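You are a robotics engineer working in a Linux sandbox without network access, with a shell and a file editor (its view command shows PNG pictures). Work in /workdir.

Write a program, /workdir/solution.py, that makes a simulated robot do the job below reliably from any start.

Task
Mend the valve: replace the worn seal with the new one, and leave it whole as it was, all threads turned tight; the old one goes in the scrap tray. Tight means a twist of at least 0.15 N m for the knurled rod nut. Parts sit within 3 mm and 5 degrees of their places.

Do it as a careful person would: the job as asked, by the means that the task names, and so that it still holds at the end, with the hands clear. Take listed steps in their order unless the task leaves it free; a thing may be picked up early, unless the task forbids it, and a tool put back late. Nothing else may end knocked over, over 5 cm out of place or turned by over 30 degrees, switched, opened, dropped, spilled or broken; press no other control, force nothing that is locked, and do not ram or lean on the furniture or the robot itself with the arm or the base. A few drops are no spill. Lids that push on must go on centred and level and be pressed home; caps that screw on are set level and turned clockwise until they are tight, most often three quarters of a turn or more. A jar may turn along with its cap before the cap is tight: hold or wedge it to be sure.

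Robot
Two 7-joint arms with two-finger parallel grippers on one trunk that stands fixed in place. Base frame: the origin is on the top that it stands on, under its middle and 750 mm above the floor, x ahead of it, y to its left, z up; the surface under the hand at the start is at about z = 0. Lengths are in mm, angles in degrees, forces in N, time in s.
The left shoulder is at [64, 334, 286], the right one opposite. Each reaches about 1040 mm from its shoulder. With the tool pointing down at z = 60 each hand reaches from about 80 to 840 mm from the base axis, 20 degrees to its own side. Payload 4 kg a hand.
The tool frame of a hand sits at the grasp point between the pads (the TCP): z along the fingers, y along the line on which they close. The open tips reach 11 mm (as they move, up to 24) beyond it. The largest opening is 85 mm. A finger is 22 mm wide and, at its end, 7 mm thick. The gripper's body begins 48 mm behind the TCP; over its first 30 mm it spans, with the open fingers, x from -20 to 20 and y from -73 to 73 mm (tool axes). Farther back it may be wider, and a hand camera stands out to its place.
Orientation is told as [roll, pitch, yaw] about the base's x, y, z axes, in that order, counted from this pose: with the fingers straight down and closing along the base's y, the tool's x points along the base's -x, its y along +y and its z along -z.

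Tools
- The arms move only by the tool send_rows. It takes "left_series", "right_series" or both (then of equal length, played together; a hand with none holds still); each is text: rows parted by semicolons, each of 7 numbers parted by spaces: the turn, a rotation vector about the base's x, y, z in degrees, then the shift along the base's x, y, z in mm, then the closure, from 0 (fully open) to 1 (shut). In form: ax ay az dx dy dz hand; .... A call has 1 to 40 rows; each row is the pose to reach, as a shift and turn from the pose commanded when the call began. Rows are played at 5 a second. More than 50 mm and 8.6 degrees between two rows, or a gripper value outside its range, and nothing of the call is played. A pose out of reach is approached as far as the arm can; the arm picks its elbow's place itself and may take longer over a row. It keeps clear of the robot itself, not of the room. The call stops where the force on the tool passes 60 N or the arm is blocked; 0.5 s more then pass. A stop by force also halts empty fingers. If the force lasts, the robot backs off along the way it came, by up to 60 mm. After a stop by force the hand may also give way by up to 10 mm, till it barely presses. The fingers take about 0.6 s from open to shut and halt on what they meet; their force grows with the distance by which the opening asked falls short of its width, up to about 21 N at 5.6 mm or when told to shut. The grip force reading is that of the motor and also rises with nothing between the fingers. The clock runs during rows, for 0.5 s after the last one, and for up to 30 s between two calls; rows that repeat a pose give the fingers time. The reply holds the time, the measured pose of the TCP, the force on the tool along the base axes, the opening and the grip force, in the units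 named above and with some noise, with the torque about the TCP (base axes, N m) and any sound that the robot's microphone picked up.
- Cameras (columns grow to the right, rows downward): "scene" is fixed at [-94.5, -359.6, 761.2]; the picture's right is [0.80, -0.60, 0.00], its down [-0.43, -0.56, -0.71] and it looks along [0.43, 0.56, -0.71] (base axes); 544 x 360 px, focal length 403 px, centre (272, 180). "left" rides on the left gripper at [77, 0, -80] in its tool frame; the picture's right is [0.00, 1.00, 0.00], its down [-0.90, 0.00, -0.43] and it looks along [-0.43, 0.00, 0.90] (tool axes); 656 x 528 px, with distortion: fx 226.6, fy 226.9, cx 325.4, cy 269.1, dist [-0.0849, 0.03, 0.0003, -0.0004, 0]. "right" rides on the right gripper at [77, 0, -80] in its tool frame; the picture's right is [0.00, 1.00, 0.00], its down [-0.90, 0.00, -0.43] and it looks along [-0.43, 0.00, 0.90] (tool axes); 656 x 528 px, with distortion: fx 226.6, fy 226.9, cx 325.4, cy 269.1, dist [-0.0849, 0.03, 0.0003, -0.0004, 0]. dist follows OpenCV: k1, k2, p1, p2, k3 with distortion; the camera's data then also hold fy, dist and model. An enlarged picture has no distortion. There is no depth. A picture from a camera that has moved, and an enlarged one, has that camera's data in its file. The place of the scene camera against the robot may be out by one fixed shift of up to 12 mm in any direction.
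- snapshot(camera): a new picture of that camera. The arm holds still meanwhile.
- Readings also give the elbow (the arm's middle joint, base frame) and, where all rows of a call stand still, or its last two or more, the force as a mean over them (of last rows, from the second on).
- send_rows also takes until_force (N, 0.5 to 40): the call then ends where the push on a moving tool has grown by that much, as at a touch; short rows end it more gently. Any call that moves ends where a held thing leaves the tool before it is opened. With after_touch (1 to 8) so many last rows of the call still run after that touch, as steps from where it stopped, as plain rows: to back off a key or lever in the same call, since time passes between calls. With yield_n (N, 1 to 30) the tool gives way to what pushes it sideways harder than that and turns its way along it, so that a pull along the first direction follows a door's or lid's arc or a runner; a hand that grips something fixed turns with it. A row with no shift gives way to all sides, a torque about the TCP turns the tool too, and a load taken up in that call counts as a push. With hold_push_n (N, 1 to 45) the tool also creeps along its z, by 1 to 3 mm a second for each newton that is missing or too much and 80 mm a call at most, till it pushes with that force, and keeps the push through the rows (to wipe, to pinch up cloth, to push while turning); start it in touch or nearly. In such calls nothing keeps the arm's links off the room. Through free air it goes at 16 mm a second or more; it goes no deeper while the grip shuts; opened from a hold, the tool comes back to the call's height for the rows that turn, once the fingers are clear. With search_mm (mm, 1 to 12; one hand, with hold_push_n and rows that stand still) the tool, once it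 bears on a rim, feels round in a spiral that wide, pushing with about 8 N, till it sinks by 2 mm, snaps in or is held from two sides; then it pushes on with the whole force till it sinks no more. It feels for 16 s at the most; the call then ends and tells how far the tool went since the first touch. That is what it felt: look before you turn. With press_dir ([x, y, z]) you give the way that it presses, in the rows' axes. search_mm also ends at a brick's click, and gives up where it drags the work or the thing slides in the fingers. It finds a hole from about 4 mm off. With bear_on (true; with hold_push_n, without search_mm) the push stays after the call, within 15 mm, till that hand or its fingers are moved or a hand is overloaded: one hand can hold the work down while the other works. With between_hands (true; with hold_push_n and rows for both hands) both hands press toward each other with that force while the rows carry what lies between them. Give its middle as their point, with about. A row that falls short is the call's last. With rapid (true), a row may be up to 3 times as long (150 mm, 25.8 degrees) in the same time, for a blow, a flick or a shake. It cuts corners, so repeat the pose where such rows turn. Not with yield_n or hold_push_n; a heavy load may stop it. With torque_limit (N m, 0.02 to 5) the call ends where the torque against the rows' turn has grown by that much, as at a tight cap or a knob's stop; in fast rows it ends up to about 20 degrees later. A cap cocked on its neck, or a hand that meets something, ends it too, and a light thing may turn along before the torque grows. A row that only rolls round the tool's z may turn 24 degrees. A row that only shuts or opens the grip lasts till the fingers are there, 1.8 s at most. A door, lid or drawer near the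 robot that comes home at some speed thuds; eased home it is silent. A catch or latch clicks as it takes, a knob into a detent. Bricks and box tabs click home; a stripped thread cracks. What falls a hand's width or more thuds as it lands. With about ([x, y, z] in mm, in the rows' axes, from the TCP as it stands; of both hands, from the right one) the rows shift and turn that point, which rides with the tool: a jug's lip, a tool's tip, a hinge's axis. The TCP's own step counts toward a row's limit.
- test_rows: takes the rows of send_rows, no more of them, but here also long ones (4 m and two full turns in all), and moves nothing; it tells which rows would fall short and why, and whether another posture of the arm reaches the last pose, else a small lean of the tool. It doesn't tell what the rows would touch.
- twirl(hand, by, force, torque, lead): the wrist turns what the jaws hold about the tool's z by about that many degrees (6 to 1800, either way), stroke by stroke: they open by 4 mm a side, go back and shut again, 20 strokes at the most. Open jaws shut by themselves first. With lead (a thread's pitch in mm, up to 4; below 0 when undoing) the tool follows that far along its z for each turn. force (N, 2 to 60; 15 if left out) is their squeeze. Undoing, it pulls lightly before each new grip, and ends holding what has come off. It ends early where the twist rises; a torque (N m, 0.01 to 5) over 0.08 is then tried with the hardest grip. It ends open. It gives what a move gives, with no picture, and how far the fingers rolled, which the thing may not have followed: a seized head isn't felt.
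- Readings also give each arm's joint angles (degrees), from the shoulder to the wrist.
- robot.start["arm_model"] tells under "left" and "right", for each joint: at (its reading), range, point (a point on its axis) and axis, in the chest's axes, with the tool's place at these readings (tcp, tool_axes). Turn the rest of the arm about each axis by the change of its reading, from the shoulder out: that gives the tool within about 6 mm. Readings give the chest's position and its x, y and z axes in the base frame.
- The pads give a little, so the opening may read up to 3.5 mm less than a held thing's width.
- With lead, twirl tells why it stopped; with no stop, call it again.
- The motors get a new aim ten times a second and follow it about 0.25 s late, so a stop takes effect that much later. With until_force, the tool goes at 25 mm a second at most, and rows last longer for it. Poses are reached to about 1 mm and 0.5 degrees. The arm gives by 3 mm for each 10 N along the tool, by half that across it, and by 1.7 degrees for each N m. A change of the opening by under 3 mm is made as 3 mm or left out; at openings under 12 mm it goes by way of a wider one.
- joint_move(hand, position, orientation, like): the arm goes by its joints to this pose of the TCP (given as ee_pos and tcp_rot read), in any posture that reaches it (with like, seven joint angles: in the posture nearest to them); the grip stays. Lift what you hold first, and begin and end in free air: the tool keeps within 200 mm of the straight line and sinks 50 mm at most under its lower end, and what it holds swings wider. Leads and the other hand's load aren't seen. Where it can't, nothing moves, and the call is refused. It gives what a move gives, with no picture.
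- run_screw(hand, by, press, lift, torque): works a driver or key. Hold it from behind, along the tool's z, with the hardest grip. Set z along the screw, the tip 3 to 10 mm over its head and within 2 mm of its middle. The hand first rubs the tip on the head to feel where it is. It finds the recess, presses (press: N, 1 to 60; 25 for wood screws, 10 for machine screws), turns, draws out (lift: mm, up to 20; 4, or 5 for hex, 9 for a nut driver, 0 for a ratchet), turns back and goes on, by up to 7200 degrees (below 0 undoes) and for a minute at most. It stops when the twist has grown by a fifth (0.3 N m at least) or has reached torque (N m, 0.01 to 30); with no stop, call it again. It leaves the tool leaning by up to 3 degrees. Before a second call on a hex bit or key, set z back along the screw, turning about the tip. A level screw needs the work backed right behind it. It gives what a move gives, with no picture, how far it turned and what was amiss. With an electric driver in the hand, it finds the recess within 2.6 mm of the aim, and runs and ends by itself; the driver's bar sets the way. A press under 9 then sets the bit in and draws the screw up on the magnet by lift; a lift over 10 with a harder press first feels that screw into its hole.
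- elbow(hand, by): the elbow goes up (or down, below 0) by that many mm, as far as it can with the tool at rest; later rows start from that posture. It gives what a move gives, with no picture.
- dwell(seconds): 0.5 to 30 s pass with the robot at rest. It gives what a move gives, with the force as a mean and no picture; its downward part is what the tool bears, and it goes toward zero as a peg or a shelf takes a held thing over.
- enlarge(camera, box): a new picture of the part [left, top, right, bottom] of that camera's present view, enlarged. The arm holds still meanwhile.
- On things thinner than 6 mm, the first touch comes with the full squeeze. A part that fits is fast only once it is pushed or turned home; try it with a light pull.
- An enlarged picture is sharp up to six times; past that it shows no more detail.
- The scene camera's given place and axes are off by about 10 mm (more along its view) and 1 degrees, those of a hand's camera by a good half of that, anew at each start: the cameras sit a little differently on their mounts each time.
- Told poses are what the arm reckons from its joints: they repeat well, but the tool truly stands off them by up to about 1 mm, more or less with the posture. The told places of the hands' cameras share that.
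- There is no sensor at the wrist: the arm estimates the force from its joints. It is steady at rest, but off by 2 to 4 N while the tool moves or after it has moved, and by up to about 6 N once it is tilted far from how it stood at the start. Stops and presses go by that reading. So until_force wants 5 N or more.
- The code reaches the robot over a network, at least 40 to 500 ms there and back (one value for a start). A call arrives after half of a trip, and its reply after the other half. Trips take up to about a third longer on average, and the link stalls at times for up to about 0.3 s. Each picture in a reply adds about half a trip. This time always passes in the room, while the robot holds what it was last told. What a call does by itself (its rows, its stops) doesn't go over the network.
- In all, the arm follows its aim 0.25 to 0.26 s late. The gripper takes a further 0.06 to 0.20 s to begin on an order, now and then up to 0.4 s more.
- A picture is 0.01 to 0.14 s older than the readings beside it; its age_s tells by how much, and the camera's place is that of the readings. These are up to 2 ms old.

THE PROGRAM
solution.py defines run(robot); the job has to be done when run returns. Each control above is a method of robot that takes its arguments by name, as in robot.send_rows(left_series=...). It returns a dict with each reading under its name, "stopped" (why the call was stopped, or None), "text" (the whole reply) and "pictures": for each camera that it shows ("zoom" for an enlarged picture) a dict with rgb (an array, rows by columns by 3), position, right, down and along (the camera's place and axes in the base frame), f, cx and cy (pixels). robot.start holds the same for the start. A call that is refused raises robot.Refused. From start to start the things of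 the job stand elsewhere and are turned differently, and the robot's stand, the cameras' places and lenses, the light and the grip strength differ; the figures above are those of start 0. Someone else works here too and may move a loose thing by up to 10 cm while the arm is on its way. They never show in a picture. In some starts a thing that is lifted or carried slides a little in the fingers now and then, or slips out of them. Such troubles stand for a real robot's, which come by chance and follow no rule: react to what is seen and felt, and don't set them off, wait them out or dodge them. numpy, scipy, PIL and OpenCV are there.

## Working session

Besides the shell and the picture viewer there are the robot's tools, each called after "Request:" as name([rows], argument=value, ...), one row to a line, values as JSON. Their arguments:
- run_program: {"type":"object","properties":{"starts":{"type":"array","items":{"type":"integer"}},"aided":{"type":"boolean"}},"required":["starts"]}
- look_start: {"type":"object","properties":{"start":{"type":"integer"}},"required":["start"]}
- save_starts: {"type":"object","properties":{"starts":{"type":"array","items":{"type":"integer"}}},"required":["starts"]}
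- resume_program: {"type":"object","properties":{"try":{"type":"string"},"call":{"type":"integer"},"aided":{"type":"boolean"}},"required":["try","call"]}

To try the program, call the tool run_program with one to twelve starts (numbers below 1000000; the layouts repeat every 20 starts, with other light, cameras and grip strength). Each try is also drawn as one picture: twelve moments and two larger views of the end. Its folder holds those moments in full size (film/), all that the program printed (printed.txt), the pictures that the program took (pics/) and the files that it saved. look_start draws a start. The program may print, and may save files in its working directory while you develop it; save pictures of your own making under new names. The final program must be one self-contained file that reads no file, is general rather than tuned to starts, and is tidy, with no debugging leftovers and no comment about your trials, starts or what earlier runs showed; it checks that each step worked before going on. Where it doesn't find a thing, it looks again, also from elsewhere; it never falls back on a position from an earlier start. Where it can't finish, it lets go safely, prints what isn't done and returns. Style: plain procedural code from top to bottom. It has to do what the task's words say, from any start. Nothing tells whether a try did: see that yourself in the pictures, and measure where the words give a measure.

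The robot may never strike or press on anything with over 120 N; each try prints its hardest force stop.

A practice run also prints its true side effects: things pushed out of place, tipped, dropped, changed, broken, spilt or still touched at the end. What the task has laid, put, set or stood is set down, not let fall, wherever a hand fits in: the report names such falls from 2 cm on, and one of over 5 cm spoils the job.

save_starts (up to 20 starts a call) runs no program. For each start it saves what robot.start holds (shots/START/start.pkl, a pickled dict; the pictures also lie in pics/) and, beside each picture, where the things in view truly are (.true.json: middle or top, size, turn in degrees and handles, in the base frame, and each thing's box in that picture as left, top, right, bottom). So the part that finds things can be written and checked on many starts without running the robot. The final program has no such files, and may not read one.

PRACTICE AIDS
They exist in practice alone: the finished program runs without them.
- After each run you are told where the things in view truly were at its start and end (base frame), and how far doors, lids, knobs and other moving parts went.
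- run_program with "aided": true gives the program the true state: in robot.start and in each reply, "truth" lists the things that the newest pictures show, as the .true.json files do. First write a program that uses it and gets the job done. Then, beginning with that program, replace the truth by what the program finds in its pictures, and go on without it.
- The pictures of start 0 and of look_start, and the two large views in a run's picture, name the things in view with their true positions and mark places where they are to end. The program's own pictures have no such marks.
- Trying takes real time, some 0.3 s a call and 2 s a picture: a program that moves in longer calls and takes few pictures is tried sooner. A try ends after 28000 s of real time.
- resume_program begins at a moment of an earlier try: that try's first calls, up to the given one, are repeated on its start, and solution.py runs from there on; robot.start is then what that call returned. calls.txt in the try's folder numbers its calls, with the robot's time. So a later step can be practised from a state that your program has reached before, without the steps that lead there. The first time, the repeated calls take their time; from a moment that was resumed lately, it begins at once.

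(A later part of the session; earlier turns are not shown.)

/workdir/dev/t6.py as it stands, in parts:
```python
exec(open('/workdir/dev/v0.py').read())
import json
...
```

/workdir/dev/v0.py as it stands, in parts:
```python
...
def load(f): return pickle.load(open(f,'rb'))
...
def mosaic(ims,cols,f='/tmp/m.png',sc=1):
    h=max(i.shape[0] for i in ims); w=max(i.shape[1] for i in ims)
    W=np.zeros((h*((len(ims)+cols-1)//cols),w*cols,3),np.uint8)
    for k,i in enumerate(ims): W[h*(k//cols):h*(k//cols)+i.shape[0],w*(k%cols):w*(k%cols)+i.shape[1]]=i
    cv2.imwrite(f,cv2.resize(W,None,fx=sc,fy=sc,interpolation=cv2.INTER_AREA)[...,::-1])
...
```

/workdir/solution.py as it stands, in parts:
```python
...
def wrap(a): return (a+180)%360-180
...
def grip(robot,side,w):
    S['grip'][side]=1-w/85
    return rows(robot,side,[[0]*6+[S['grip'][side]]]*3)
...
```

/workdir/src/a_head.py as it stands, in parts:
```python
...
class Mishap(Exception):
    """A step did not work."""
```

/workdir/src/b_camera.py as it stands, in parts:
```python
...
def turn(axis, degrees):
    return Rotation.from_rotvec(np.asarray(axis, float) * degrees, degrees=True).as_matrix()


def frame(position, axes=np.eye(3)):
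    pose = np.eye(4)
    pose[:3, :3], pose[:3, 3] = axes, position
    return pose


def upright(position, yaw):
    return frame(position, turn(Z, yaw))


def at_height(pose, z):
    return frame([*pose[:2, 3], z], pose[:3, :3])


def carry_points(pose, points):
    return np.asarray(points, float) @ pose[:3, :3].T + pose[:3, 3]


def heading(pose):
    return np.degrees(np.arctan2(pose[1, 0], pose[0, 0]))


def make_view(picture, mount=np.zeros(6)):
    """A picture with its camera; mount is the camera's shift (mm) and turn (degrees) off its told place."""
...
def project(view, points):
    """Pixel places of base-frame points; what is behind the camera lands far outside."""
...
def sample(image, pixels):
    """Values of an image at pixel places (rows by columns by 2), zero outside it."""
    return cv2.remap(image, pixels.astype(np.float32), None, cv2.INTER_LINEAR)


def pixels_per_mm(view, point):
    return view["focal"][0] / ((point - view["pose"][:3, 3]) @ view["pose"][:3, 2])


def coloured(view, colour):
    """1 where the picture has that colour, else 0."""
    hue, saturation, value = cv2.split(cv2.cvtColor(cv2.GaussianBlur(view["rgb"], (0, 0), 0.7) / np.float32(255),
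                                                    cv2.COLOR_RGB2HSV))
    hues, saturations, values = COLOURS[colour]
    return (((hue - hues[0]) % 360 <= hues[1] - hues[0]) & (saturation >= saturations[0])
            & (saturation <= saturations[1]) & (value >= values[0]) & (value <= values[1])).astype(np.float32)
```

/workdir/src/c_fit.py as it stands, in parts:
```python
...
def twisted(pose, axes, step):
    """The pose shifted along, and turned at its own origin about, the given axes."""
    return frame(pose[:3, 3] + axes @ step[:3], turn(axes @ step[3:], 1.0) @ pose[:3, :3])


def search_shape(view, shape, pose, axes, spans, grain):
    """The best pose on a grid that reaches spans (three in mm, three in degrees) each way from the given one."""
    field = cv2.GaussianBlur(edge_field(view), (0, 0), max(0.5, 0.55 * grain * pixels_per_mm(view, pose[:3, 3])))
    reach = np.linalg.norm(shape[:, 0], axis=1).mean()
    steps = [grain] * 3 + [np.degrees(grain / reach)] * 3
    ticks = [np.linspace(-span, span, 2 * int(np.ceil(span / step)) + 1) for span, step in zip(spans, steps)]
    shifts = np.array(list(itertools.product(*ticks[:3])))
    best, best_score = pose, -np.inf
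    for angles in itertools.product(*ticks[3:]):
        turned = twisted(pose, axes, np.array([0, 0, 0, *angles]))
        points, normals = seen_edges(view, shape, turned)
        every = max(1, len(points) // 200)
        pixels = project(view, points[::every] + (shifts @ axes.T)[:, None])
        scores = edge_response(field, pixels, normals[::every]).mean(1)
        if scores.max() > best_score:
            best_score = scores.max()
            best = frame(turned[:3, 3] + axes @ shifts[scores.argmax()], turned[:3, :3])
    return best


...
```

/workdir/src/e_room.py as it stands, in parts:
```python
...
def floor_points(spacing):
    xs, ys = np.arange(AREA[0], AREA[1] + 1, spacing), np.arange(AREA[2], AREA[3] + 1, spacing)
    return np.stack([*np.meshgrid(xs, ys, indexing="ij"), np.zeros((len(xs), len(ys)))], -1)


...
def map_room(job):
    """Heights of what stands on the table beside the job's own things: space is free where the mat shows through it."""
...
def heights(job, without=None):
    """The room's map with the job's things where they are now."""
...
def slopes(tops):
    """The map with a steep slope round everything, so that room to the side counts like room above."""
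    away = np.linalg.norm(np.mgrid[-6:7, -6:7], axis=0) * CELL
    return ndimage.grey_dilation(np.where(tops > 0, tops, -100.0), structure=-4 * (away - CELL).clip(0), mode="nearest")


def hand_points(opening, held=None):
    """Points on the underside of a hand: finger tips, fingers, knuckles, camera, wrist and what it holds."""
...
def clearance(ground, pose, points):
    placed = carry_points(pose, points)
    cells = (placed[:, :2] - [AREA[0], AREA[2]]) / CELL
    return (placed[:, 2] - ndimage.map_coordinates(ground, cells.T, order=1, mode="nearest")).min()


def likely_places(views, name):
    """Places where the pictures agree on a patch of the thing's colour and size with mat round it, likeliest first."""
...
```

```bash
cd /workdir; sed -i 's/    reach = np.linalg.norm(shape\[:, 0\], axis=1).mean()/    reach = np.linalg.norm(shape[:, 0] - shape[:, 0].mean(0), axis=1).mean()/' src/c_fit.py
cat > src/f_arm.py <<'E'
# ---------------------------------------------------------------- moving the hands

def ask(job, control, **arguments):
    try:
        reply = getattr(job.robot, control)(**arguments)
    except job.robot.Refused as refusal:
        raise Mishap(f"{control} was refused: {refusal}")
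    job.now.update(reply)
    return reply


def measured(job, hand):
    return frame(job.now[hand + "_ee_pos"], Rotation.from_euler("xyz", job.now[hand + "_tcp_rot"], True).as_matrix())


def polar(job, hand, point):
    """Distance from the shoulder, and the hand's yaw there when its wrist is in the middle of its range."""
    x, y = point[:2] - job.shoulder[hand]
    return np.hypot(x, y), 180.0 + np.degrees(np.arctan2(y, x))


def twist_of(job, hand, pose):
    return wrap(heading(pose) - polar(job, hand, pose[:3, 3])[1])


def hand_pose(job, hand, point, twist=0.0):
    return upright(point, polar(job, hand, np.asarray(point))[1] + twist)


def reaches(job, hand, point, margin=0.0):
    return REACH[0] + margin <= polar(job, hand, point)[0] <= REACH[1] - margin


def within_reach(job, hand, point):
    distance = polar(job, hand, point)[0]
    near = np.clip(distance, REACH[0] + 20, REACH[1] - 60) / distance
    return np.r_[job.shoulder[hand] + near * (point[:2] - job.shoulder[hand]), point[2]]


def play(job, hand, poses, **options):
    """Sends poses as rows and keeps track of the pose that the arm is aiming at. Tells whether it was stopped."""
    start, rows, spin = job.aim[hand], [], np.zeros(3)
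    for pose in poses:
        before, spin = spin, Rotation.from_matrix(pose[:3, :3] @ start[:3, :3].T).as_rotvec(degrees=True)
        if spin @ before < -90 ** 2:
            spin *= 1 - 360 / np.linalg.norm(spin)
        rows.append(" ".join(f"{v:.3f}" for v in (*spin, *(pose[:3, 3] - start[:3, 3]), 1 - job.opening[hand] / 85)))
    reply = ask(job, "send_rows", **{hand + "_series": "; ".join(rows)}, **options)
    if "on the row's line" in reply["text"] and "until_force" in options:
        job.aim[hand] = at_height(poses[-1], measured(job, hand)[2, 3])
    elif reply["stopped"] or "hold_push_n" in options or "out of reach" in reply["text"]:
        job.aim[hand] = measured(job, hand)
    else:
        job.aim[hand] = poses[-1]
    if "out of reach" in reply["text"]:
        raise Mishap(f"the {hand} hand fell short of its goal")
    if reply["stopped"] and ("left the tool" in reply["stopped"] or not options):
        raise Mishap(f"the {hand} hand stopped: {reply['stopped']}")
    return bool(reply["stopped"])


def set_jaws(job, hand, opening):
    job.opening[hand] = opening
    play(job, hand, [job.aim[hand]] * 3)


def route(job, hand, start, goal):
    """Poses from start to goal, along an arc round the shoulder and with the wrist within its range."""
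    ends = []
    for pose in (start, goal):
        lean = Rotation.from_matrix(turn(Z, -heading(pose)) @ pose[:3, :3]).as_rotvec(degrees=True)
        ends.append(np.r_[polar(job, hand, pose[:3, 3]), pose[2, 3], twist_of(job, hand, pose), lean])
    change = ends[1] - ends[0]
    length = np.linalg.norm([change[0], np.radians(change[1]) * max(ends[0][0], ends[1][0]), change[2]])
    count = int(max(length / 35, (abs(change[1] + change[3]) + np.linalg.norm(change[4:])) / 8)) + 1
    poses = []
    for distance, yaw, z, twist, *lean in np.linspace(ends[0], ends[1], count + 1)[1:]:
        position = np.r_[job.shoulder[hand], z] - distance * turn(Z, yaw) @ X
        poses.append(frame(position, turn(Z, yaw + twist) @ turn(lean, 1.0)))
    return poses


def glide(job, hand, goal):
    """Moves through free air. What the arm then reads corrects the tracked aim, a little or, if far off, wholly."""
    poses = route(job, hand, job.aim[hand], goal) + [goal]
    for first in range(0, len(poses), 40):
        play(job, hand, poses[first:first + 40])
    error = measured(job, hand)[:3, 3] - goal[:3, 3]
    spin = Rotation.from_matrix(measured(job, hand)[:3, :3] @ goal[:3, :3].T).as_rotvec(degrees=True)
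    job.aim[hand] = twisted(goal, np.eye(3), np.r_[error, spin] * np.where(np.abs(np.r_[error, spin]) > 1.2, 1.0, 0.25))


def feel_to(job, hand, z, force, step):
    """Goes straight up or down to a height, or until it touches. Tells whether it touched."""
    start = job.aim[hand]
    count = min(39, int(abs(z - start[2, 3]) / step) + 1)
    levels = [*np.linspace(start[2, 3], z, count + 1)[1:], z]
    return play(job, hand, [at_height(start, level) for level in levels], until_force=force)


def free_level(job, hand, start, goal, ground):
    """The lowest height at which the hand and its load pass from above start to above goal."""
    points = hand_points(job.opening[hand], job.held)
    way = [at_height(start, 0)] + route(job, hand, at_height(start, 0), at_height(goal, 0))
    return min(HIGH, 15 - min(clearance(ground, pose, points) for pose in way))


def travel(job, hand, goal):
    """Rises as far as the way needs, goes across and comes down at the goal, while the other hand stands aside."""
    for other in HANDS:
        if other != hand:
            stand_aside(job, other)
    start, ground = job.aim[hand], slopes(heights(job))
    level = max(start[2, 3], goal[2, 3], free_level(job, hand, start, goal, ground))
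    if level > start[2, 3] + 3:
        glide(job, hand, at_height(start, level))
    glide(job, hand, at_height(goal, level))
    low = min(level, max(goal[2, 3], free_level(job, hand, goal, goal, ground)))
    if level > low + 0.1:
        glide(job, hand, at_height(goal, low))
    if low > goal[2, 3] + 0.1 and feel_to(job, hand, goal[2, 3], 10, 5):
        raise Mishap(f"something is in the way of the {hand} hand")


def straighten(job, hand, point):
    """Goes up and then, by its joints, to a point high over the table, with the elbow up and the wrist in its middle."""
    glide(job, hand, at_height(job.aim[hand], HIGH))
    goal = hand_pose(job, hand, np.r_[point, HIGH])
    bearing = polar(job, hand, goal[:3, 3])[1] - 180
    ask(job, "joint_move", hand=hand, position=goal[:3, 3].tolist(), orientation=[0, 0, float(heading(goal))],
        like=[float(bearing if hand == "right" else -bearing), 10, 0, 100, 0, 70, 0])
    job.aim[hand] = goal


def stand_aside(job, hand):
    aside = job.shoulder[hand] + [310, np.copysign(170, job.shoulder[hand][1])]
    if np.linalg.norm(job.aim[hand][:3, 3] - [*aside, HIGH]) > 10:
        straighten(job, hand, aside)
E
cat > src/g_find.py <<'E'
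# ---------------------------------------------------------------- finding things

def survey_views(job):
    return [make_view(picture, job.mount[hand]) for hand, picture in job.survey]


def survey(job):
    """Pictures of the whole table from high above, by both hands."""
    job.survey = []
    for hand in sorted(HANDS, key=lambda hand: hand == job.main):
        side = np.sign(job.shoulder[hand][1])
        for x, y in ((480, 330), (520, 40), (300, 60), (170, -40)):
            travel(job, hand, hand_pose(job, hand, [x, side * y, HIGH]))
            job.survey.append((hand, ask(job, "snapshot", camera=hand)["pictures"][hand]))


def close_up(job, hand, centre, radius):
    """An enlarged picture of what lies within radius of a point."""
    lens = job.lens[hand]
    mount = frame(job.mount[hand][:3], turn(job.mount[hand][3:], 1.0))
    view = dict(lens, pose=measured(job, hand) @ lens["pose"] @ mount)
    size = np.array(lens["rgb"].shape[1::-1])
    half = size * np.clip(radius * pixels_per_mm(view, centre) / size[1], 1 / 12, 1 / 2)
    middle = np.clip(project(view, centre), half, size - half)
    box = np.r_[middle - half, middle + half].round().astype(int).tolist()
    return ask(job, "enlarge", camera=hand, box=box)["pictures"]["zoom"]


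def look(job, hand, name, pose, spans, axes=np.eye(3), grain=1.2, least=0.7):
    """The thing's pose if a close-up shows its shape and colour within spans of the given pose, else None."""
    item = THINGS[name]
    middle = carry_points(pose, item.shape[:, 0].mean(0))
    radius = np.linalg.norm(item.shape[:, 0] - item.shape[:, 0].mean(0), axis=1).max() + max(spans[:3]) + 4
    view = make_view(close_up(job, hand, middle, radius), job.mount[hand])
    pose, quality = fit_shape(view, item.shape, pose, spans, axes, grain)
    colour = sample(coloured(view, item.colour), project(view, carry_points(pose, item.face))[None]).mean()
    return pose if quality > least and colour > 0.4 else None


def hand_for(job, point):
    """The main hand if it reaches the point, else the other."""
    return max(HANDS, key=lambda hand: (reaches(job, hand, point), hand == job.main))


def examine(job, name, place):
    """Looks from high above whether the thing is at about that place."""
    hand = hand_for(job, place)
    travel(job, hand, hand_pose(job, hand, within_reach(job, hand, np.r_[place[:2], HIGH])))
    span = 15 + THINGS[name].size[0] / 4
    spans = [span, span, 0 if job.mount[hand].any() else 8, 0, 0, 0 if THINGS[name].round else 90]
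    pose = look(job, hand, name, frame(place), spans, grain=span / 15)
    return None if pose is None else at_height(pose, 0)


def find(job, name):
    """Finds a thing on the table by the survey's pictures, and by new ones if these don't show it."""
    last = job.where.pop(name, None)
    for attempt in range(3):
        if attempt or last is not None:
            survey(job)
        places = [place for place in likely_places(survey_views(job), name)
                  if np.linalg.norm(place) > 70 and any(reaches(job, hand, place, -30) for hand in HANDS)
                  and all(np.linalg.norm(place[:2] - job.shoulder[hand]) > 60 for hand in HANDS)
                  and all(np.linalg.norm(place[:2] - pose[:2, 3]) > 18 for pose in job.where.values())]
        for place in places[:4 + 3 * attempt]:
            pose = examine(job, name, place)
            if pose is not None:
                job.where[name] = pose
                map_room(job)
                return
    raise Mishap(f"the {name} is not to be found")


def calibrate(job, hand):
    """Looks at the valve from all round. Only one mount of the camera and one valve pose agree with all the views."""
    valve, nuts = job.where["valve"], [[26, 0, 104], [-26, 0, 104]]
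    sights = []
    for z, twist in ((260, 0), (260, -90), (140, -120), (140, -40), (140, 40), (140, 120), (260, 90)):
        travel(job, hand, hand_pose(job, hand, within_reach(job, hand, np.r_[valve[:2, 3], z]), twist))
        picture = close_up(job, hand, carry_points(valve, 100 * Z), 55)
        view = make_view(picture)
        pose, quality = fit_shape(view, VALVE, valve, [18, 18, 12, 0, 0, 2], grain=1.6)
        if quality > 0.7:
            sights.append((picture, project(view, carry_points(pose, nuts))))

    def misfit(guess):
        points = carry_points(upright([*guess[6:8], 0], guess[8]), nuts)
        views = [make_view(picture, guess[:6]) for picture, _ in sights]
        errors = [(project(view, points) - pixels) / pixels_per_mm(view, points[0])
                  for view, (_, pixels) in zip(views, sights)]
        return np.r_[np.ravel(errors) / 0.2, guess[:3] / 5, guess[3:6] / 0.6]

    if len(sights) >= 5:
        result = least_squares(misfit, np.r_[np.zeros(6), valve[:2, 3], heading(valve)], loss="soft_l1")
        if np.median(np.abs(result.fun)) < 1.5:
            job.mount[hand] = result.x[:6]
            job.where["valve"] = upright([*result.x[6:8], 0], result.x[8])
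            return
    raise Mishap(f"the {hand} camera's views of the valve don't agree")
E
cat > src/h_handle.py <<'E'
# ---------------------------------------------------------------- handling parts

def seat_of(job, name):
    return job.where["valve"] @ frame(THINGS[name].seat)


def hand_at(job, hand, name, pose, opening, turns):
    """The hand's pose at a thing, turned against it by one of turns: where it has room and its wrist is at ease."""
    ground, points = slopes(heights(job, without=name)), hand_points(opening)
    poses = [upright(pose[:3, 3] + THINGS[name].grasp * Z, heading(pose) + angle) for angle in turns]
    poses = [pose for pose in poses if abs(twist_of(job, hand, pose)) <= TWIST + 10]
    return max(poses, key=lambda pose: min(clearance(ground, pose, points), 25) - abs(twist_of(job, hand, pose)) / 30)


def close_on(job, hand, name):
    set_jaws(job, hand, 0)
    if abs(job.now[hand + "_gripper_width"] - THINGS[name].pinch) > 3.5:
        raise Mishap(f"the fingers did not close on the {name}")


def take_hold(job, hand, name, pose):
    """Notes the part as held, and how it sits in the fingers."""
    job.held, job.holder = name, hand
    job.where.pop(name, None)
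    axes = measured(job, hand)[:3, :3]
    seen = look(job, hand, name, pose, [0, 3, 3, 0, 0, 0 if THINGS[name].round else 3], axes, least=0.5)
    if seen is None:
        raise Mishap(f"the {name} does not show in the fingers")
    job.grip = np.linalg.inv(measured(job, hand)) @ seen


def pick(job, hand, name, pose):
    """Measures a part from above, then goes down and grips it."""
    item = THINGS[name]
    on_valve = pose[2, 3] > 30
    turns = range(0, 360, 15) if item.round and not on_valve else (0, 180)
    set_jaws(job, hand, item.pinch + 16)
    grasp = hand_at(job, hand, name, pose, job.opening[hand], turns)
    travel(job, hand, at_height(grasp, LOOK))
    seen = look(job, hand, name, pose, [6, 6, 0, 0, 0, 0 if item.round else 6])
    if seen is None:
        raise Mishap(f"the {name} is not where it was")
    if not on_valve:
        job.where[name] = pose = seen
        grasp = hand_at(job, hand, name, pose, job.opening[hand], [heading(grasp) - heading(pose)] if item.round else turns)
    travel(job, hand, at_height(grasp, max(grasp[2, 3] + 35, ROD_TOP + 35 if on_valve else 0)))
    if feel_to(job, hand, grasp[2, 3], 8, 5):
        raise Mishap(f"the fingers touched something on their way down to the {name}")
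    close_on(job, hand, name)
    take_hold(job, hand, name, pose)


def let_go(job, hand, pose):
    """Opens the fingers round a part that stands at pose, and draws them up and away."""
    name, job.held = job.held, None
    set_jaws(job, hand, THINGS[name].pinch + 10)
    job.where[name] = pose
    glide(job, hand, at_height(job.aim[hand], max(job.aim[hand][2, 3] + 40, LOOK if pose[2, 3] > 30 else 0)))


def set_down(job, hand, goal):
    """Carries the held part to a pose of the hand, and lowers it until it stands."""
    travel(job, hand, at_height(goal, goal[2, 3] + 18))
    if not feel_to(job, hand, goal[2, 3] - 6, 6, 1.5):
        raise Mishap(f"nothing bears the {job.held}")
    pose = measured(job, hand) @ job.grip
    let_go(job, hand, upright([*pose[:2, 3], goal[2, 3] - THINGS[job.held].grasp], heading(pose)))


def park(job, hand, hands):
    """Sets the held part down on a free patch of the mat, near the valve and in reach of those hands."""
    item, tops = THINGS[job.held], heights(job)
    ground, points = slopes(tops), hand_points(item.pinch + 16)
    room = ndimage.distance_transform_edt(tops == 0) * CELL
    places = floor_points(CELL)[room > item.size[0] / 2 + 40]
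    places = places[np.argsort(np.linalg.norm(places - job.where["valve"][:3, 3], axis=1))]
    for margin in (30, 10):
        for place, twist in itertools.product(places, (0, -30, 30, -60, 60, -90, 90)):
            if all(reaches(job, each, place, 20) for each in hands):
                goal = hand_pose(job, hand, place + item.grasp * Z, twist)
                if (clearance(ground, goal, points) > margin
                        and free_level(job, hand, job.aim[hand], goal, ground) < max(job.aim[hand][2, 3], 170)):
                    return set_down(job, hand, goal)
    raise Mishap(f"there is no free place for the {job.held}")


def fetch(job, hand, name):
    """Picks a part up from the table; the other hand passes it over first if it lies out of reach."""
    if not reaches(job, hand, job.where[name][:3, 3]):
        helper = hand_for(job, job.where[name][:3, 3])
        pick(job, helper, name, job.where[name])
        park(job, helper, HANDS)
    pick(job, hand, name, job.where[name])


def draw_off(job, name):
    """Grips a part in the valve and draws it up off the rods."""
    pick(job, job.main, name, seat_of(job, name))
    if feel_to(job, job.main, ROD_TOP + 15 + THINGS[name].grasp, 40, 4):
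        raise Mishap(f"the {name} sticks")


def lower_into(job, name, goal, bottom, start):
    """Threads the held part onto the rods, the needle or the bore, down to the height of bottom."""
    hand = job.main
    travel(job, hand, at_height(goal, LOOK + 5))
    seen = look(job, hand, name, measured(job, hand) @ job.grip, [6, 0, 6, 0, 6, 0], measured(job, hand)[:3, :3], least=0.5)
    if seen is None:
        raise Mishap(f"the {name} does not show in the fingers")
    offset = -job.grip[2, 3]
    glide(job, hand, at_height(goal, start + 8 + offset))
    feel_to(job, hand, bottom + offset - 4, 12, 1.5)
    if measured(job, hand)[2, 3] > bottom + offset + 1.5:
        play(job, hand, [job.aim[hand]] * 5, hold_push_n=10, search_mm=4)
    if measured(job, hand)[2, 3] > bottom + offset + 1.5:
        raise Mishap(f"the {name} does not go on")


def height_in_valve(job, name, about, span):
    """How far above its seat a part sits."""
    seat = seat_of(job, name)
    seen = look(job, job.main, name, at_height(seat, seat[2, 3] + about), [0, 0, span, 0, 0, 0], grain=0.8, least=0.5)
    if seen is None:
        raise Mishap(f"the {name} does not show in its place")
    return seen[2, 3] - seat[2, 3]


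def put_in(job, name):
    hand, seat = job.main, seat_of(job, name)
    fetch(job, hand, name)
    goal = hand_at(job, hand, name, seat, 0, (0, 180))
    along = 0 if THINGS[name].round else wrap(2 * heading(job.grip)) / 2
    goal = upright(goal[:3, 3], heading(goal) - along)
    goal[:2, 3] -= (goal[:3, :3] @ job.grip[:3, 3])[:2]
    lower_into(job, name, goal, seat[2, 3], ROD_TOP if not THINGS[name].round else 75)
    let_go(job, hand, seat)
    if abs(height_in_valve(job, name, 0, 6)) > 1.5:
        raise Mishap(f"the {name} is not home")


def stroke(job, centre, way, rise=0.0, **options):
    """Turns the main hand through its whole range about a rod, anticlockwise (way 1) or clockwise (-1)."""
    start = job.aim[job.main]
    poses = [start]
    for share in np.linspace(0, 1, 21)[1:]:
        poses.append(upright(centre + rise * share * Z, 2 * TWIST * way * share) @ frame(-centre) @ start)
    play(job, job.main, poses + poses[-1:], **options)


def unscrew(job, name):
    hand, item, seat = job.main, THINGS[name], seat_of(job, name)
    lead, wide = PITCH * 2 * TWIST / 360, item.pinch + 9
    set_jaws(job, hand, wide)
    travel(job, hand, hand_pose(job, hand, [*seat[:2, 3], LOOK], -TWIST))
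    height = height_in_valve(job, name, 3, 6)
    if feel_to(job, hand, seat[2, 3] + height + item.grasp, 8, 5):
        raise Mishap(f"the fingers touched something on their way down to the {name}")
    for _ in range(int(THREAD / lead) + 6):
        close_on(job, hand, name)
        stroke(job, seat[:3, 3], 1, lead)
        height = height_in_valve(job, name, height + lead, 2)
        if height > THREAD - 1:
            level, pull = job.aim[hand][2, 3], job.now[hand + "_wrist_force"][2]
            play(job, hand, [at_height(job.aim[hand], level + 3.5)] * 3)
            if job.now[hand + "_wrist_force"][2] > pull - 4.5:
                take_hold(job, hand, name, at_height(seat, seat[2, 3] + height + 3.5))
                return
            play(job, hand, [at_height(job.aim[hand], level)])
        set_jaws(job, hand, wide)
        stroke(job, seat[:3, 3], -1)
    raise Mishap(f"the {name} does not come off")


def screw_on(job, name):
    hand, item, seat = job.main, THINGS[name], seat_of(job, name)
    lead, wide = PITCH * 2 * TWIST / 360, item.pinch + 9
    fetch(job, hand, name)
    goal = hand_pose(job, hand, seat[:3, 3], TWIST)
    goal[:2, 3] -= (goal[:3, :3] @ job.grip[:3, 3])[:2]
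    lower_into(job, name, goal, seat[2, 3] + THREAD, ROD_TOP)
    stroke(job, seat[:3, 3], -1, -lead, hold_push_n=6)
    job.held, job.where[name] = None, seat
    height = height_in_valve(job, name, THREAD, 4)
    for _ in range(int(THREAD / lead) + 6):
        set_jaws(job, hand, wide)
        glide(job, hand, hand_pose(job, hand, seat[:3, 3] + (height + item.grasp) * Z, TWIST))
        close_on(job, hand, name)
        stroke(job, seat[:3, 3], -1, -np.clip(height, 0, lead))
        before, height = height, height_in_valve(job, name, height, 2)
        if height < 1 and before - height < 0.2:
            set_jaws(job, hand, wide)
            glide(job, hand, at_height(job.aim[hand], LOOK))
            return
    raise Mishap(f"the {name} does not go tight")
E
cat > src/i_run.py <<'E'
# ---------------------------------------------------------------- the job

def begin(robot):
    job = SimpleNamespace(robot=robot, now=dict(robot.start), main="left", held=None, holder=None, grip=None,
                          where={}, survey=[], aim={}, opening={}, mount={}, lens={}, shoulder={})
    for hand in HANDS:
        job.aim[hand], job.opening[hand], job.mount[hand] = measured(job, hand), 85, np.zeros(6)
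        view = make_view(robot.start["pictures"][hand])
        job.lens[hand] = dict(view, pose=np.linalg.inv(job.aim[hand]) @ view["pose"])
        job.shoulder[hand] = np.add(robot.start["arm_model"][hand]["point"][0], robot.start["chest position"])[:2]
    job.room = np.zeros(floor_points(CELL).shape[:2])
    return job


def get_ready(job):
    """Finds the valve, the tray and the new seal, chooses the hand that does the work and calibrates the cameras."""
    for hand in HANDS:
        glide(job, hand, at_height(job.aim[hand], HIGH))
    for hand in HANDS:
        stand_aside(job, hand)
    survey(job)
    for name in ("valve", "tray", "new seal"):
        find(job, name)
    valve, tray, seal = (job.where[name][:3, 3] for name in ("valve", "tray", "new seal"))
    job.main = max(HANDS, key=lambda hand: (reaches(job, hand, valve, 30), reaches(job, hand, tray, 15),
                                            reaches(job, hand, seal, 15), polar(job, hand, valve)[0]))
    for hand in sorted(HANDS, key=lambda hand: hand == job.main):
        calibrate(job, hand)
    for name in ("tray", "new seal"):
        pose = examine(job, name, job.where[name][:3, 3])
        if pose is not None:
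            job.where[name] = pose
    map_room(job)


def take_off(job, name):
    if name.endswith("nut"):
        unscrew(job, name)
    else:
        draw_off(job, name)
    park(job, job.main, [job.main])


def scrap(job, name):
    hand = job.main
    draw_off(job, name)
    tray = job.where["tray"]
    goal = hand_at(job, hand, name, at_height(tray, 4), 0, (90, 270))
    travel(job, hand, at_height(goal, LOOK))
    tray = look(job, hand, "tray", tray, [12, 12, 0, 0, 0, 6], grain=2, least=0.5)
    if tray is None:
        raise Mishap("the tray is not where it was")
    del job.where["tray"]
    set_down(job, hand, hand_at(job, hand, name, at_height(tray, 4), 0, (90, 270)))
    job.where["tray"] = tray


def run(robot):
    job = begin(robot)
    steps = [(take_off, name) for name in ("first nut", "second nut", "cover", "piston", "barrel")]
    steps += [(scrap, "worn seal")] + [(put_in, name) for name in ("new seal", "barrel", "piston", "cover")]
    steps += [(screw_on, name) for name in ("first nut", "second nut")]
    get_ready(job)
    for step, name in steps:
        step(job, name)
    for hand in HANDS:
        stand_aside(job, hand)
E
cat > dev/hook.py <<'E'


# ======== development logging
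import pickle as _pk, traceback as _tb, time as _time
_L = dict(n=0, log=None, truth={}, job=None)
def _f(v, n=1): return ' '.join('%.*f' % (n, x) for x in np.ravel(v))
def _log(*a):
    if _L['log'] is None: _L['log'] = open('log.txt', 'w')
    print(*a, file=_L['log']); _L['log'].flush()
def _pose(P): return 'None' if P is None else '%s y%.1f t%.1f' % (_f(P[:3, 3], 2), heading(P), np.degrees(np.arccos(np.clip(P[2, 2], -1, 1))))
_ask = ask
def ask(job, control, **kw):
    _L['job'] = job
    r = _ask(job, control, **kw); _L['n'] += 1; N = job.now
    if control in ('snapshot', 'enlarge'):
        pic = r['pictures']['zoom' if control == 'enlarge' else kw['camera']]
        T = [(t['name'], t['centre'], t['yaw'], t['tilt']) for t in r.get('truth', []) if 'centre' in t]
        _L['T'] = T
        d = dict(pic); d['rgb'] = cv2.imencode('.jpg', pic['rgb'][..., ::-1], [1, 93])[1]
        _pk.dump({'pic': d, 'hand': kw['camera'], 'mount': job.mount[kw['camera']], 'truth': T, 'pose': measured(job, kw['camera']), 'where': dict(job.where), 'held': job.held, 'grip': job.grip}, open('p%04d.pkl' % _L['n'], 'wb'))
        _log(_L['n'], control, kw['camera'])
    else:
        h = kw.get('hand') or ('right' if 'right_series' in kw else 'left')
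        extra = [l for l in r['text'].split('\n') if not l.startswith(('left_', 'right_', 'chest', 'time_s', 'left joints', 'right joints'))]
        _log(_L['n'], control[:4], h[0], *['%s=%s' % (k[:6], v) for k, v in kw.items() if 'series' not in k and control != 'joint_move'], 't%.0f' % N['time_s'], '|', _f(N[h + '_ee_pos']), '|', _f(N[h + '_tcp_rot']), 'F', _f(N[h + '_wrist_force']), 'Tz', N[h + '_torque'][2], 'w', N[h + '_gripper_width'], N[h + '_grip_force'], 'q', _f(N[h + '_joint angles'][0:7:2], 0), *[e[:170] for e in extra])
    return r
_fit = fit_shape
def fit_shape(view, shape, pose, *a, **k):
    P, q = _fit(view, shape, pose, *a, **k); _log('     fit', _pose(pose), '->', _pose(P), 'q%.2f' % q); return P, q
_look = look
def look(job, hand, name, *a, **k):
    P = _look(job, hand, name, *a, **k)
    key = name.split()[-1] if 'seal' not in name else name
    _log('     look', name, 'OK' if P is not None else 'NONE', [t[1:] for t in _L['T'] if key in t[0]] or ''); return P
def _trace(fn, loud):
    def g(job, *a, **k):
        txt = ' '.join([fn.__name__] + [x for x in a if isinstance(x, str)])
        _log('>>', txt)
        if loud: print('%d t%.0f %s;' % (_L['n'], job.now['time_s'], txt), end=' ')
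        r = fn(job, *a, **k)
        if fn.__name__ == 'calibrate': _log('   mount', _f(job.mount[a[0]], 2), 'valve', _pose(job.where['valve']))
        if fn.__name__ == 'take_hold': _log('   grip', _pose(job.grip))
        return r
    g.__name__ = fn.__name__
    return g
for _n in ('find', 'calibrate', 'survey', 'pick', 'park', 'take_hold', 'lower_into', 'unscrew', 'take_off', 'scrap', 'put_in', 'screw_on', 'recover'):
    if _n in globals(): globals()[_n] = _trace(globals()[_n], False)
_init = Mishap.__init__
def _minit(self, *a):
    _init(self, *a); _log('!! MISHAP', *a); print('[call %d]' % _L['n'], end=' ')
Mishap.__init__ = _minit
_run = run
def run(robot):
    try: _run(robot)
    except Exception as e:
        _log(_tb.format_exc()); print('EXC', repr(e)[:200])
    print('END calls', _L['n'], 't', _L['job'].now['time_s'], 'main', _L['job'].main)
E
cat > build.sh <<'E'
#!/bin/bash
cd /workdir
python3 - "$@" <<'P'
import glob,sys
parts=[open(f).read().strip('\n') for f in sorted(glob.glob('src/*.py'))]
s='\n\n\n'.join(parts)+'\n'
for extra in sys.argv[1:]: s+=open(f'dev/{extra}.py').read()
compile(s,'solution.py','exec'); open('solution.py','w').write(s); print(len(s.split('\n')),'lines')
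P
E
chmod +x build.sh; ./build.sh hook; python3 -m pyflakes solution.py 2>/dev/null | head
```

```text
932 lines
```

Request:
run_program(starts=[0,1,2], aided=true)

```text
start 0: the program ran to its end; ended at 543 s after 245 calls; force stops 0; side effects: gv piston is still touched; picture: runs/011_start0/film.png
truly, at the start (base frame, mm): new seal middle [262.0, 207.0, 7.0], turned 9.0 degrees; air barrel middle [240.0, 72.0, 60.0], turned -90.0 degrees; brass piston middle [240.0, 72.0, 76.0], turned -90.0 degrees; end cover middle [240.0, 72.0, 82.0], turned -90.0 degrees; knurled rod nut middle [240.0, 98.0, 97.0], turned -90.0 degrees; knurled rod nut middle [240.0, 46.0, 97.0], turned -90.0 degrees; scrap tray top [279.0, -92.0, 4.0], turned -66.0 degrees; valve leaflet middle [507.0, 203.0, 133.0], turned -100.0 degrees; scrap tray middle [279.0, -92.0, 20.0], turned -66.0 degrees; parts box middle [690.0, 542.0, 23.0], turned -97.0 degrees; supply carton middle [665.0, -408.0, 55.0], turned -87.0 degrees
truly, at the end (base frame, mm): new seal middle [262.0, 207.0, 7.0], turned 9.0 degrees; air barrel middle [240.0, 72.0, 60.0], turned -90.0 degrees; brass piston middle [240.0, 72.0, 76.0], turned -89.0 degrees; end cover middle [340.0, 272.0, 8.0], turned -115.0 degrees; knurled rod nut middle [147.0, 0.0, 7.0], turned -59.0 degrees; knurled rod nut middle [151.0, 110.0, 7.0], turned 125.0 degrees; scrap tray top [279.0, -92.0, 4.0], turned -66.0 degrees; scrap tray middle [279.0, -92.0, 20.0], turned -66.0 degrees; valve leaflet middle [507.0, 203.0, 133.0], turned -100.0 degrees
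[call 245] EXC Mishap('the piston does not show in the fingers')
END calls 245 t 542.8 main right

start 1: the program ran to its end; ended at 512 s after 233 calls; force stops 0; side effects: gv piston is still touched; picture: runs/011_start1/film.png
truly, at the start (base frame, mm): new seal middle [148.0, 147.0, 7.0], turned -136.0 degrees; air barrel middle [240.0, 72.0, 60.0], turned -90.0 degrees; brass piston middle [240.0, 72.0, 76.0], turned -90.0 degrees; end cover middle [240.0, 72.0, 82.0], turned -90.0 degrees; knurled rod nut middle [240.0, 98.0, 97.0], turned -90.0 degrees; knurled rod nut middle [240.0, 46.0, 97.0], turned -90.0 degrees; scrap tray top [240.0, -118.0, 4.0], turned -69.0 degrees; valve leaflet middle [443.0, -46.0, 133.0], turned -91.0 degrees; scrap tray middle [240.0, -118.0, 20.0], turned -69.0 degrees; parts box middle [690.0, 542.0, 23.0], turned -97.0 degrees
truly, at the end (base frame, mm): new seal middle [148.0, 147.0, 7.0], turned -136.0 degrees; air barrel middle [240.0, 72.0, 60.0], turned -90.0 degrees; brass piston middle [240.0, 72.0, 76.0], turned -90.0 degrees; end cover middle [311.0, 240.0, 8.0], turned -114.0 degrees; knurled rod nut middle [240.0, 188.0, 7.0], turned 158.0 degrees; knurled rod nut middle [149.0, 1.0, 7.0], turned 76.0 degrees; scrap tray top [240.0, -118.0, 4.0], turned -69.0 degrees; scrap tray middle [240.0, -118.0, 20.0], turned -69.0 degrees; valve leaflet middle [443.0, -46.0, 133.0], turned -91.0 degrees
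[call 233] EXC Mishap('the piston does not show in the fingers')
END calls 233 t 511.7 main right

start 2: the program ran to its end; ended at 627 s after 238 calls; force stops 0; side effects: gv piston is still touched; picture: runs/011_start2/film.png
truly, at the start (base frame, mm): new seal middle [230.0, -244.0, 7.0], turned -143.0 degrees; air barrel middle [380.0, 13.0, 60.0], turned 45.0 degrees; brass piston middle [380.0, 13.0, 76.0], turned 45.0 degrees; end cover middle [380.0, 13.0, 82.0], turned 45.0 degrees; knurled rod nut middle [362.0, -6.0, 97.0], turned 45.0 degrees; knurled rod nut middle [399.0, 31.0, 97.0], turned 45.0 degrees; scrap tray top [581.0, 204.0, 4.0], turned 45.0 degrees; valve leaflet middle [252.0, 208.0, 133.0], turned 43.0 degrees; scrap tray middle [581.0, 204.0, 20.0], turned 45.0 degrees
truly, at the end (base frame, mm): new seal middle [230.0, -244.0, 7.0], turned -143.0 degrees; air barrel middle [380.0, 13.0, 60.0], turned 45.0 degrees; brass piston middle [381.0, 13.0, 76.0], turned 45.0 degrees; end cover middle [480.0, 109.0, 8.0], turned 32.0 degrees; knurled rod nut middle [300.0, -70.0, 7.0], turned 92.0 degrees; knurled rod nut middle [430.0, -71.0, 7.0], turned -81.0 degrees; scrap tray top [581.0, 204.0, 4.0], turned 45.0 degrees; valve leaflet middle [252.0, 208.0, 133.0], turned 43.0 degrees; scrap tray middle [581.0, 204.0, 20.0], turned 45.0 degrees
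[call 238] EXC Mishap('the piston does not show in the fingers')
END calls 238 t 626.2 main left
```

```bash
cd /workdir; cat >> dev/v0.py <<'E'
def pk(run,n):
    d=load(glob.glob(f'/workdir/runs/{run}/p{n:04d}.pkl')[0]); d['pic']['rgb']=np.ascontiguousarray(cv2.imdecode(d['pic']['rgb'],1)[...,::-1])
    d['view']=make_view(d['pic'],d['mount']); return d
E
cat > dev/show.py <<'E'
# show.py cols scale run:n,n,n run:n ...
exec(open('/workdir/dev/v0.py').read())
ims=[]
for a in sys.argv[3:]:
    r,ns=a.split(':')
    for n in ns.split(','):
        im=pk(r,int(n))['pic']['rgb'].copy(); cv2.putText(im,f'{r} {n}',(5,22),0,0.7,(255,255,0),2); ims.append(im)
mosaic(ims,int(sys.argv[1]),sc=float(sys.argv[2]))
E
grep -n -E '>>|mount|look|fit|grip|MISHAP' runs/011_start0/log.txt | cut -c1-175 | head -120; tail -12 runs/011_start0/log.txt | cut -c1-200
```

```text
7:>> survey
26:>> find valve
30:     fit 244.00 80.00 0.00 y0.0 t0.0 -> 245.16 65.58 1.05 y-90.3 t0.0 q0.93
31:     look valve OK [([507.0, 203.0, 133.0], -100.0, 0)]
32:>> find tray
35:     fit 280.00 -104.00 0.00 y0.0 t0.0 -> 284.20 -100.57 5.16 y-66.1 t0.0 q1.00
36:     look tray OK [([279.0, -92.0, 20.0], -66.0, 0)]
37:>> find new seal
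42:     fit 268.00 200.00 0.00 y0.0 t0.0 -> 260.56 201.15 4.16 y0.0 t0.0 q1.00
43:     look new seal OK [([262.0, 207.0, 7.0], 9.0, 0)]
44:>> calibrate left
50:     fit 245.16 65.58 0.00 y-90.3 t0.0 -> 243.00 67.25 -1.41 y-90.3 t0.0 q0.94
53:     fit 245.16 65.58 0.00 y-90.3 t0.0 -> 234.65 67.89 -1.87 y-89.9 t0.0 q0.86
58:     fit 245.16 65.58 0.00 y-90.3 t0.0 -> 235.44 71.96 -2.09 y-89.9 t0.0 q0.86
63:     fit 245.16 65.58 0.00 y-90.3 t0.0 -> 238.68 68.50 -2.64 y-90.1 t0.0 q0.84
68:     fit 245.16 65.58 0.00 y-90.3 t0.0 -> 242.46 70.57 -2.26 y-90.1 t0.0 q0.80
73:     fit 245.16 65.58 0.00 y-90.3 t0.0 -> 241.20 74.96 -1.71 y-89.5 t0.0 q0.86
77:     fit 245.16 65.58 0.00 y-90.3 t0.0 -> 244.02 75.63 -1.08 y-89.8 t0.0 q0.91
78:   mount -1.21 1.96 0.76 -0.94 0.37 0.18 valve 239.23 71.78 0.00 y-90.1 t0.0
79:>> calibrate right
85:     fit 239.23 71.78 0.00 y-90.1 t0.0 -> 237.78 64.21 -3.92 y-90.8 t0.0 q0.91
88:     fit 239.23 71.78 0.00 y-90.1 t0.0 -> 235.10 74.45 -3.47 y-90.8 t0.0 q0.89
93:     fit 239.23 71.78 0.00 y-90.1 t0.0 -> 236.90 76.76 -4.31 y-90.9 t0.0 q0.85
98:     fit 239.23 71.78 0.00 y-90.1 t0.0 -> 234.37 66.93 -5.09 y-90.4 t0.0 q0.80
103:     fit 239.23 71.78 0.00 y-90.1 t0.0 -> 244.10 62.52 -4.97 y-90.9 t0.0 q0.81
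108:     fit 239.23 71.78 0.00 y-90.1 t0.0 -> 250.21 71.40 -5.17 y-90.6 t0.0 q0.83
112:     fit 239.23 71.78 0.00 y-90.1 t0.0 -> 248.62 66.71 -4.84 y-90.8 t0.0 q0.84
113:   mount -1.13 -5.64 -7.57 -0.13 0.42 0.16 valve 241.69 70.61 0.00 y-90.9 t0.0
117:     fit 284.20 -100.57 0.00 y0.0 t0.0 -> 281.10 -93.12 0.00 y-66.9 t0.0 q1.00
118:     look tray OK [([279.0, -92.0, 20.0], -66.0, 0)]
121:     fit 260.56 201.15 0.00 y0.0 t0.0 -> 265.22 205.52 0.00 y0.0 t0.0 q1.00
122:     look new seal OK [([262.0, 207.0, 7.0], 9.0, 0)]
123:>> take_off first nut
124:>> unscrew first nut
129:     fit 241.29 44.61 93.00 y-90.9 t0.0 -> 241.29 44.61 89.76 y-90.9 t0.0 q0.72
130:     look first nut OK [([240.0, 98.0, 97.0], -90.0, 0), ([240.0, 46.0, 97.0], -90.0, 0)]
135:     fit 241.29 44.61 90.43 y-90.9 t0.0 -> 241.29 44.61 91.19 y-90.9 t0.0 q0.72
136:     look first nut OK [([240.0, 98.0, 97.0], -90.0, 0), ([240.0, 46.0, 98.0], 151.0, 0)]
142:     fit 241.29 44.61 91.86 y-90.9 t0.0 -> 241.29 44.61 91.50 y-90.9 t0.0 q0.78
143:     look first nut OK [([240.0, 98.0, 97.0], -90.0, 0), ([240.0, 46.0, 98.0], 32.0, 0)]
149:     fit 241.29 44.61 92.17 y-90.9 t0.0 -> 241.29 44.61 92.21 y-90.9 t0.0 q0.78
150:     look first nut OK [([240.0, 98.0, 97.0], -90.0, 0), ([240.0, 46.0, 99.0], -96.0, 0)]
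156:     fit 241.29 44.61 92.88 y-90.9 t0.0 -> 241.29 44.61 93.15 y-90.9 t0.0 q0.76
157:     look first nut OK [([240.0, 98.0, 97.0], -90.0, 0), ([240.0, 46.0, 100.0], 147.0, 0)]
163:     fit 241.29 44.61 93.82 y-90.9 t0.0 -> 241.29 44.61 93.56 y-90.9 t0.0 q0.76
164:     look first nut OK [([240.0, 98.0, 97.0], -90.0, 0), ([240.0, 46.0, 100.0], 26.0, 0)]
170:     fit 241.29 44.61 94.23 y-90.9 t0.0 -> 241.29 44.61 94.45 y-90.9 t0.0 q0.76
171:     look first nut OK [([240.0, 98.0, 97.0], -90.0, 0), ([240.0, 46.0, 101.0], -97.0, 0)]
177:     fit 241.29 44.61 95.12 y-90.9 t0.0 -> 241.29 44.61 94.99 y-90.9 t0.0 q0.73
178:     look first nut OK [([240.0, 98.0, 97.0], -90.0, 0), ([240.0, 46.0, 102.0], 144.0, 0)]
184:     fit 241.29 44.61 95.65 y-90.9 t0.0 -> 241.29 44.61 95.48 y-90.9 t0.0 q0.77
185:     look first nut OK [([240.0, 98.0, 97.0], -90.0, 0), ([240.0, 46.0, 102.0], 20.0, 0)]
193:     fit 241.29 44.61 96.15 y-90.9 t0.0 -> 241.29 44.61 96.43 y-90.9 t0.0 q0.77
194:     look first nut OK [([240.0, 98.0, 97.0], -90.0, 0), ([240.0, 46.0, 103.0], -100.0, 0)]
202:     fit 241.29 44.61 97.09 y-90.9 t0.0 -> 241.29 44.61 97.14 y-90.9 t0.0 q0.69
203:     look first nut OK [([240.0, 98.0, 97.0], -90.0, 0), ([240.0, 46.0, 104.0], 141.0, 0)]
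205:>> take_hold right first nut
207:     fit 241.29 44.61 100.64 y-90.9 t0.0 -> 241.42 42.59 102.17 y-90.9 t0.0 q0.70
208:     look first nut OK [([240.0, 98.0, 97.0], -90.0, 0), ([242.0, 44.0, 107.0], 141.0, 1)]
209:   grip -0.16 -1.45 -25.12 y-95.0 t0.2
210:>> park right
217:>> take_off second nut
218:>> unscrew second nut
223:     fit 242.09 96.61 93.00 y-90.9 t0.0 -> 242.09 96.61 90.61 y-90.9 t0.0 q0.62
224:     look second nut OK [([240.0, 98.0, 97.0], -90.0, 0), ([151.0, 110.0, 7.0], 125.0, 0)]
229:     fit 242.09 96.61 91.28 y-90.9 t0.0 -> 242.09 96.61 90.42 y-90.9 t0.0 q0.79
230:     look second nut OK [([240.0, 98.0, 98.0], 152.0, 0), ([151.0, 110.0, 7.0], 125.0, 0)]
236:     fit 242.09 96.61 91.08 y-90.9 t0.0 -> 242.09 96.61 90.73 y-90.9 t0.0 q0.78
237:     look second nut OK [([240.0, 98.0, 98.0], 33.0, 0), ([151.0, 110.0, 7.0], 125.0, 0)]
243:     fit 242.09 96.61 91.39 y-90.9 t0.0 -> 242.09 96.61 91.61 y-90.9 t0.0 q0.79
244:     look second nut OK [([240.0, 98.0, 99.0], -94.0, 0), ([151.0, 110.0, 7.0], 125.0, 0)]
250:     fit 242.09 96.61 92.28 y-90.9 t0.0 -> 242.09 96.61 92.09 y-90.9 t0.0 q0.80
251:     look second nut OK [([240.0, 98.0, 100.0], 148.0, 0), ([151.0, 110.0, 7.0], 125.0, 0)]
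257:     fit 242.09 96.61 92.75 y-90.9 t0.0 -> 242.09 96.61 92.83 y-90.9 t0.0 q0.77
258:     look second nut OK [([240.0, 98.0, 100.0], 26.0, 0), ([151.0, 110.0, 7.0], 125.0, 0)]
264:     fit 242.09 96.61 93.49 y-90.9 t0.0 -> 242.09 96.61 93.44 y-90.9 t0.0 q0.79
265:     look second nut OK [([240.0, 98.0, 101.0], -96.0, 0), ([151.0, 110.0, 7.0], 125.0, 0)]
271:     fit 242.09 96.61 94.10 y-90.9 t0.0 -> 242.09 96.61 94.31 y-90.9 t0.0 q0.79
272:     look second nut OK [([240.0, 98.0, 102.0], 145.0, 0), ([151.0, 110.0, 7.0], 125.0, 0)]
278:     fit 242.09 96.61 94.97 y-90.9 t0.0 -> 242.09 96.61 94.86 y-90.9 t0.0 q0.77
279:     look second nut OK [([240.0, 98.0, 102.0], 22.0, 0), ([151.0, 110.0, 7.0], 125.0, 0)]
285:     fit 242.09 96.61 95.53 y-90.9 t0.0 -> 242.09 96.61 95.42 y-90.9 t0.0 q0.78
286:     look second nut OK [([240.0, 98.0, 103.0], -97.0, 0), ([151.0, 110.0, 7.0], 125.0, 0)]
294:     fit 242.09 96.61 96.09 y-90.9 t0.0 -> 242.09 96.61 96.75 y-90.9 t0.0 q0.77
295:     look second nut OK [([240.0, 98.0, 104.0], 143.0, 0), ([151.0, 110.0, 7.0], 125.0, 0)]
297:>> take_hold right second nut
299:     fit 242.09 96.61 100.25 y-90.9 t0.0 -> 242.23 95.25 103.56 y-90.9 t0.0 q0.53
300:     look second nut OK [([244.0, 97.0, 107.0], 143.0, 2), ([151.0, 110.0, 7.0], 125.0, 0)]
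301:   grip -0.02 -1.51 -24.73 y-97.4 t0.2
302:>> park right
309:>> take_off cover
310:>> pick right cover
315:     fit 241.69 70.61 74.00 y-90.9 t0.0 -> 241.78 70.78 74.00 y-90.9 t0.0 q0.80
316:     look cover OK [([240.0, 72.0, 82.0], -90.0, 0)]
322:>> take_hold right cover
324:     fit 241.69 70.61 74.00 y-90.9 t0.0 -> 241.99 70.61 73.52 y-91.0 t0.0 q0.80
325:     look cover OK [([240.0, 72.0, 82.0], -90.0, 0)]
326:   grip 0.03 0.90 -27.28 y-0.3 t0.2
328:>> park right
335:>> take_off piston
336:>> pick right piston
341:     fit 241.69 70.61 61.00 y-90.9 t0.0 -> 241.84 70.53 61.00 y-90.9 t0.0 q0.70
342:     look piston OK [([240.0, 72.0, 76.0], -90.0, 0)]
348:>> take_hold right piston
350:     fit 241.69 70.61 61.00 y-90.9 t0.0 -> 242.00 70.60 60.80 y-90.9 t0.0 q0.51
351:     look piston NONE [([240.0, 72.0, 76.0], -89.0, 0)]
352:!! MISHAP the piston does not show in the fingers
    ~~~~^^^^^^^^^^^^^^^^^^^^^^^^^^^^^^^^^^^^^^^^^
  File "solution.py", line 914, in g
    r = fn(job, *a, **k)
  File "solution.py", line 661, in pick
    take_hold(job, hand, name, pose)
    ~~~~~~~~~^^^^^^^^^^^^^^^^^^^^^^^
  File "solution.py", line 914, in g
    r = fn(job, *a, **k)
  File "solution.py", line 639, in take_hold
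    raise Mishap(f"the {name} does not show in the fingers")
<run_path>.Mishap: the piston does not show in the fingers
```

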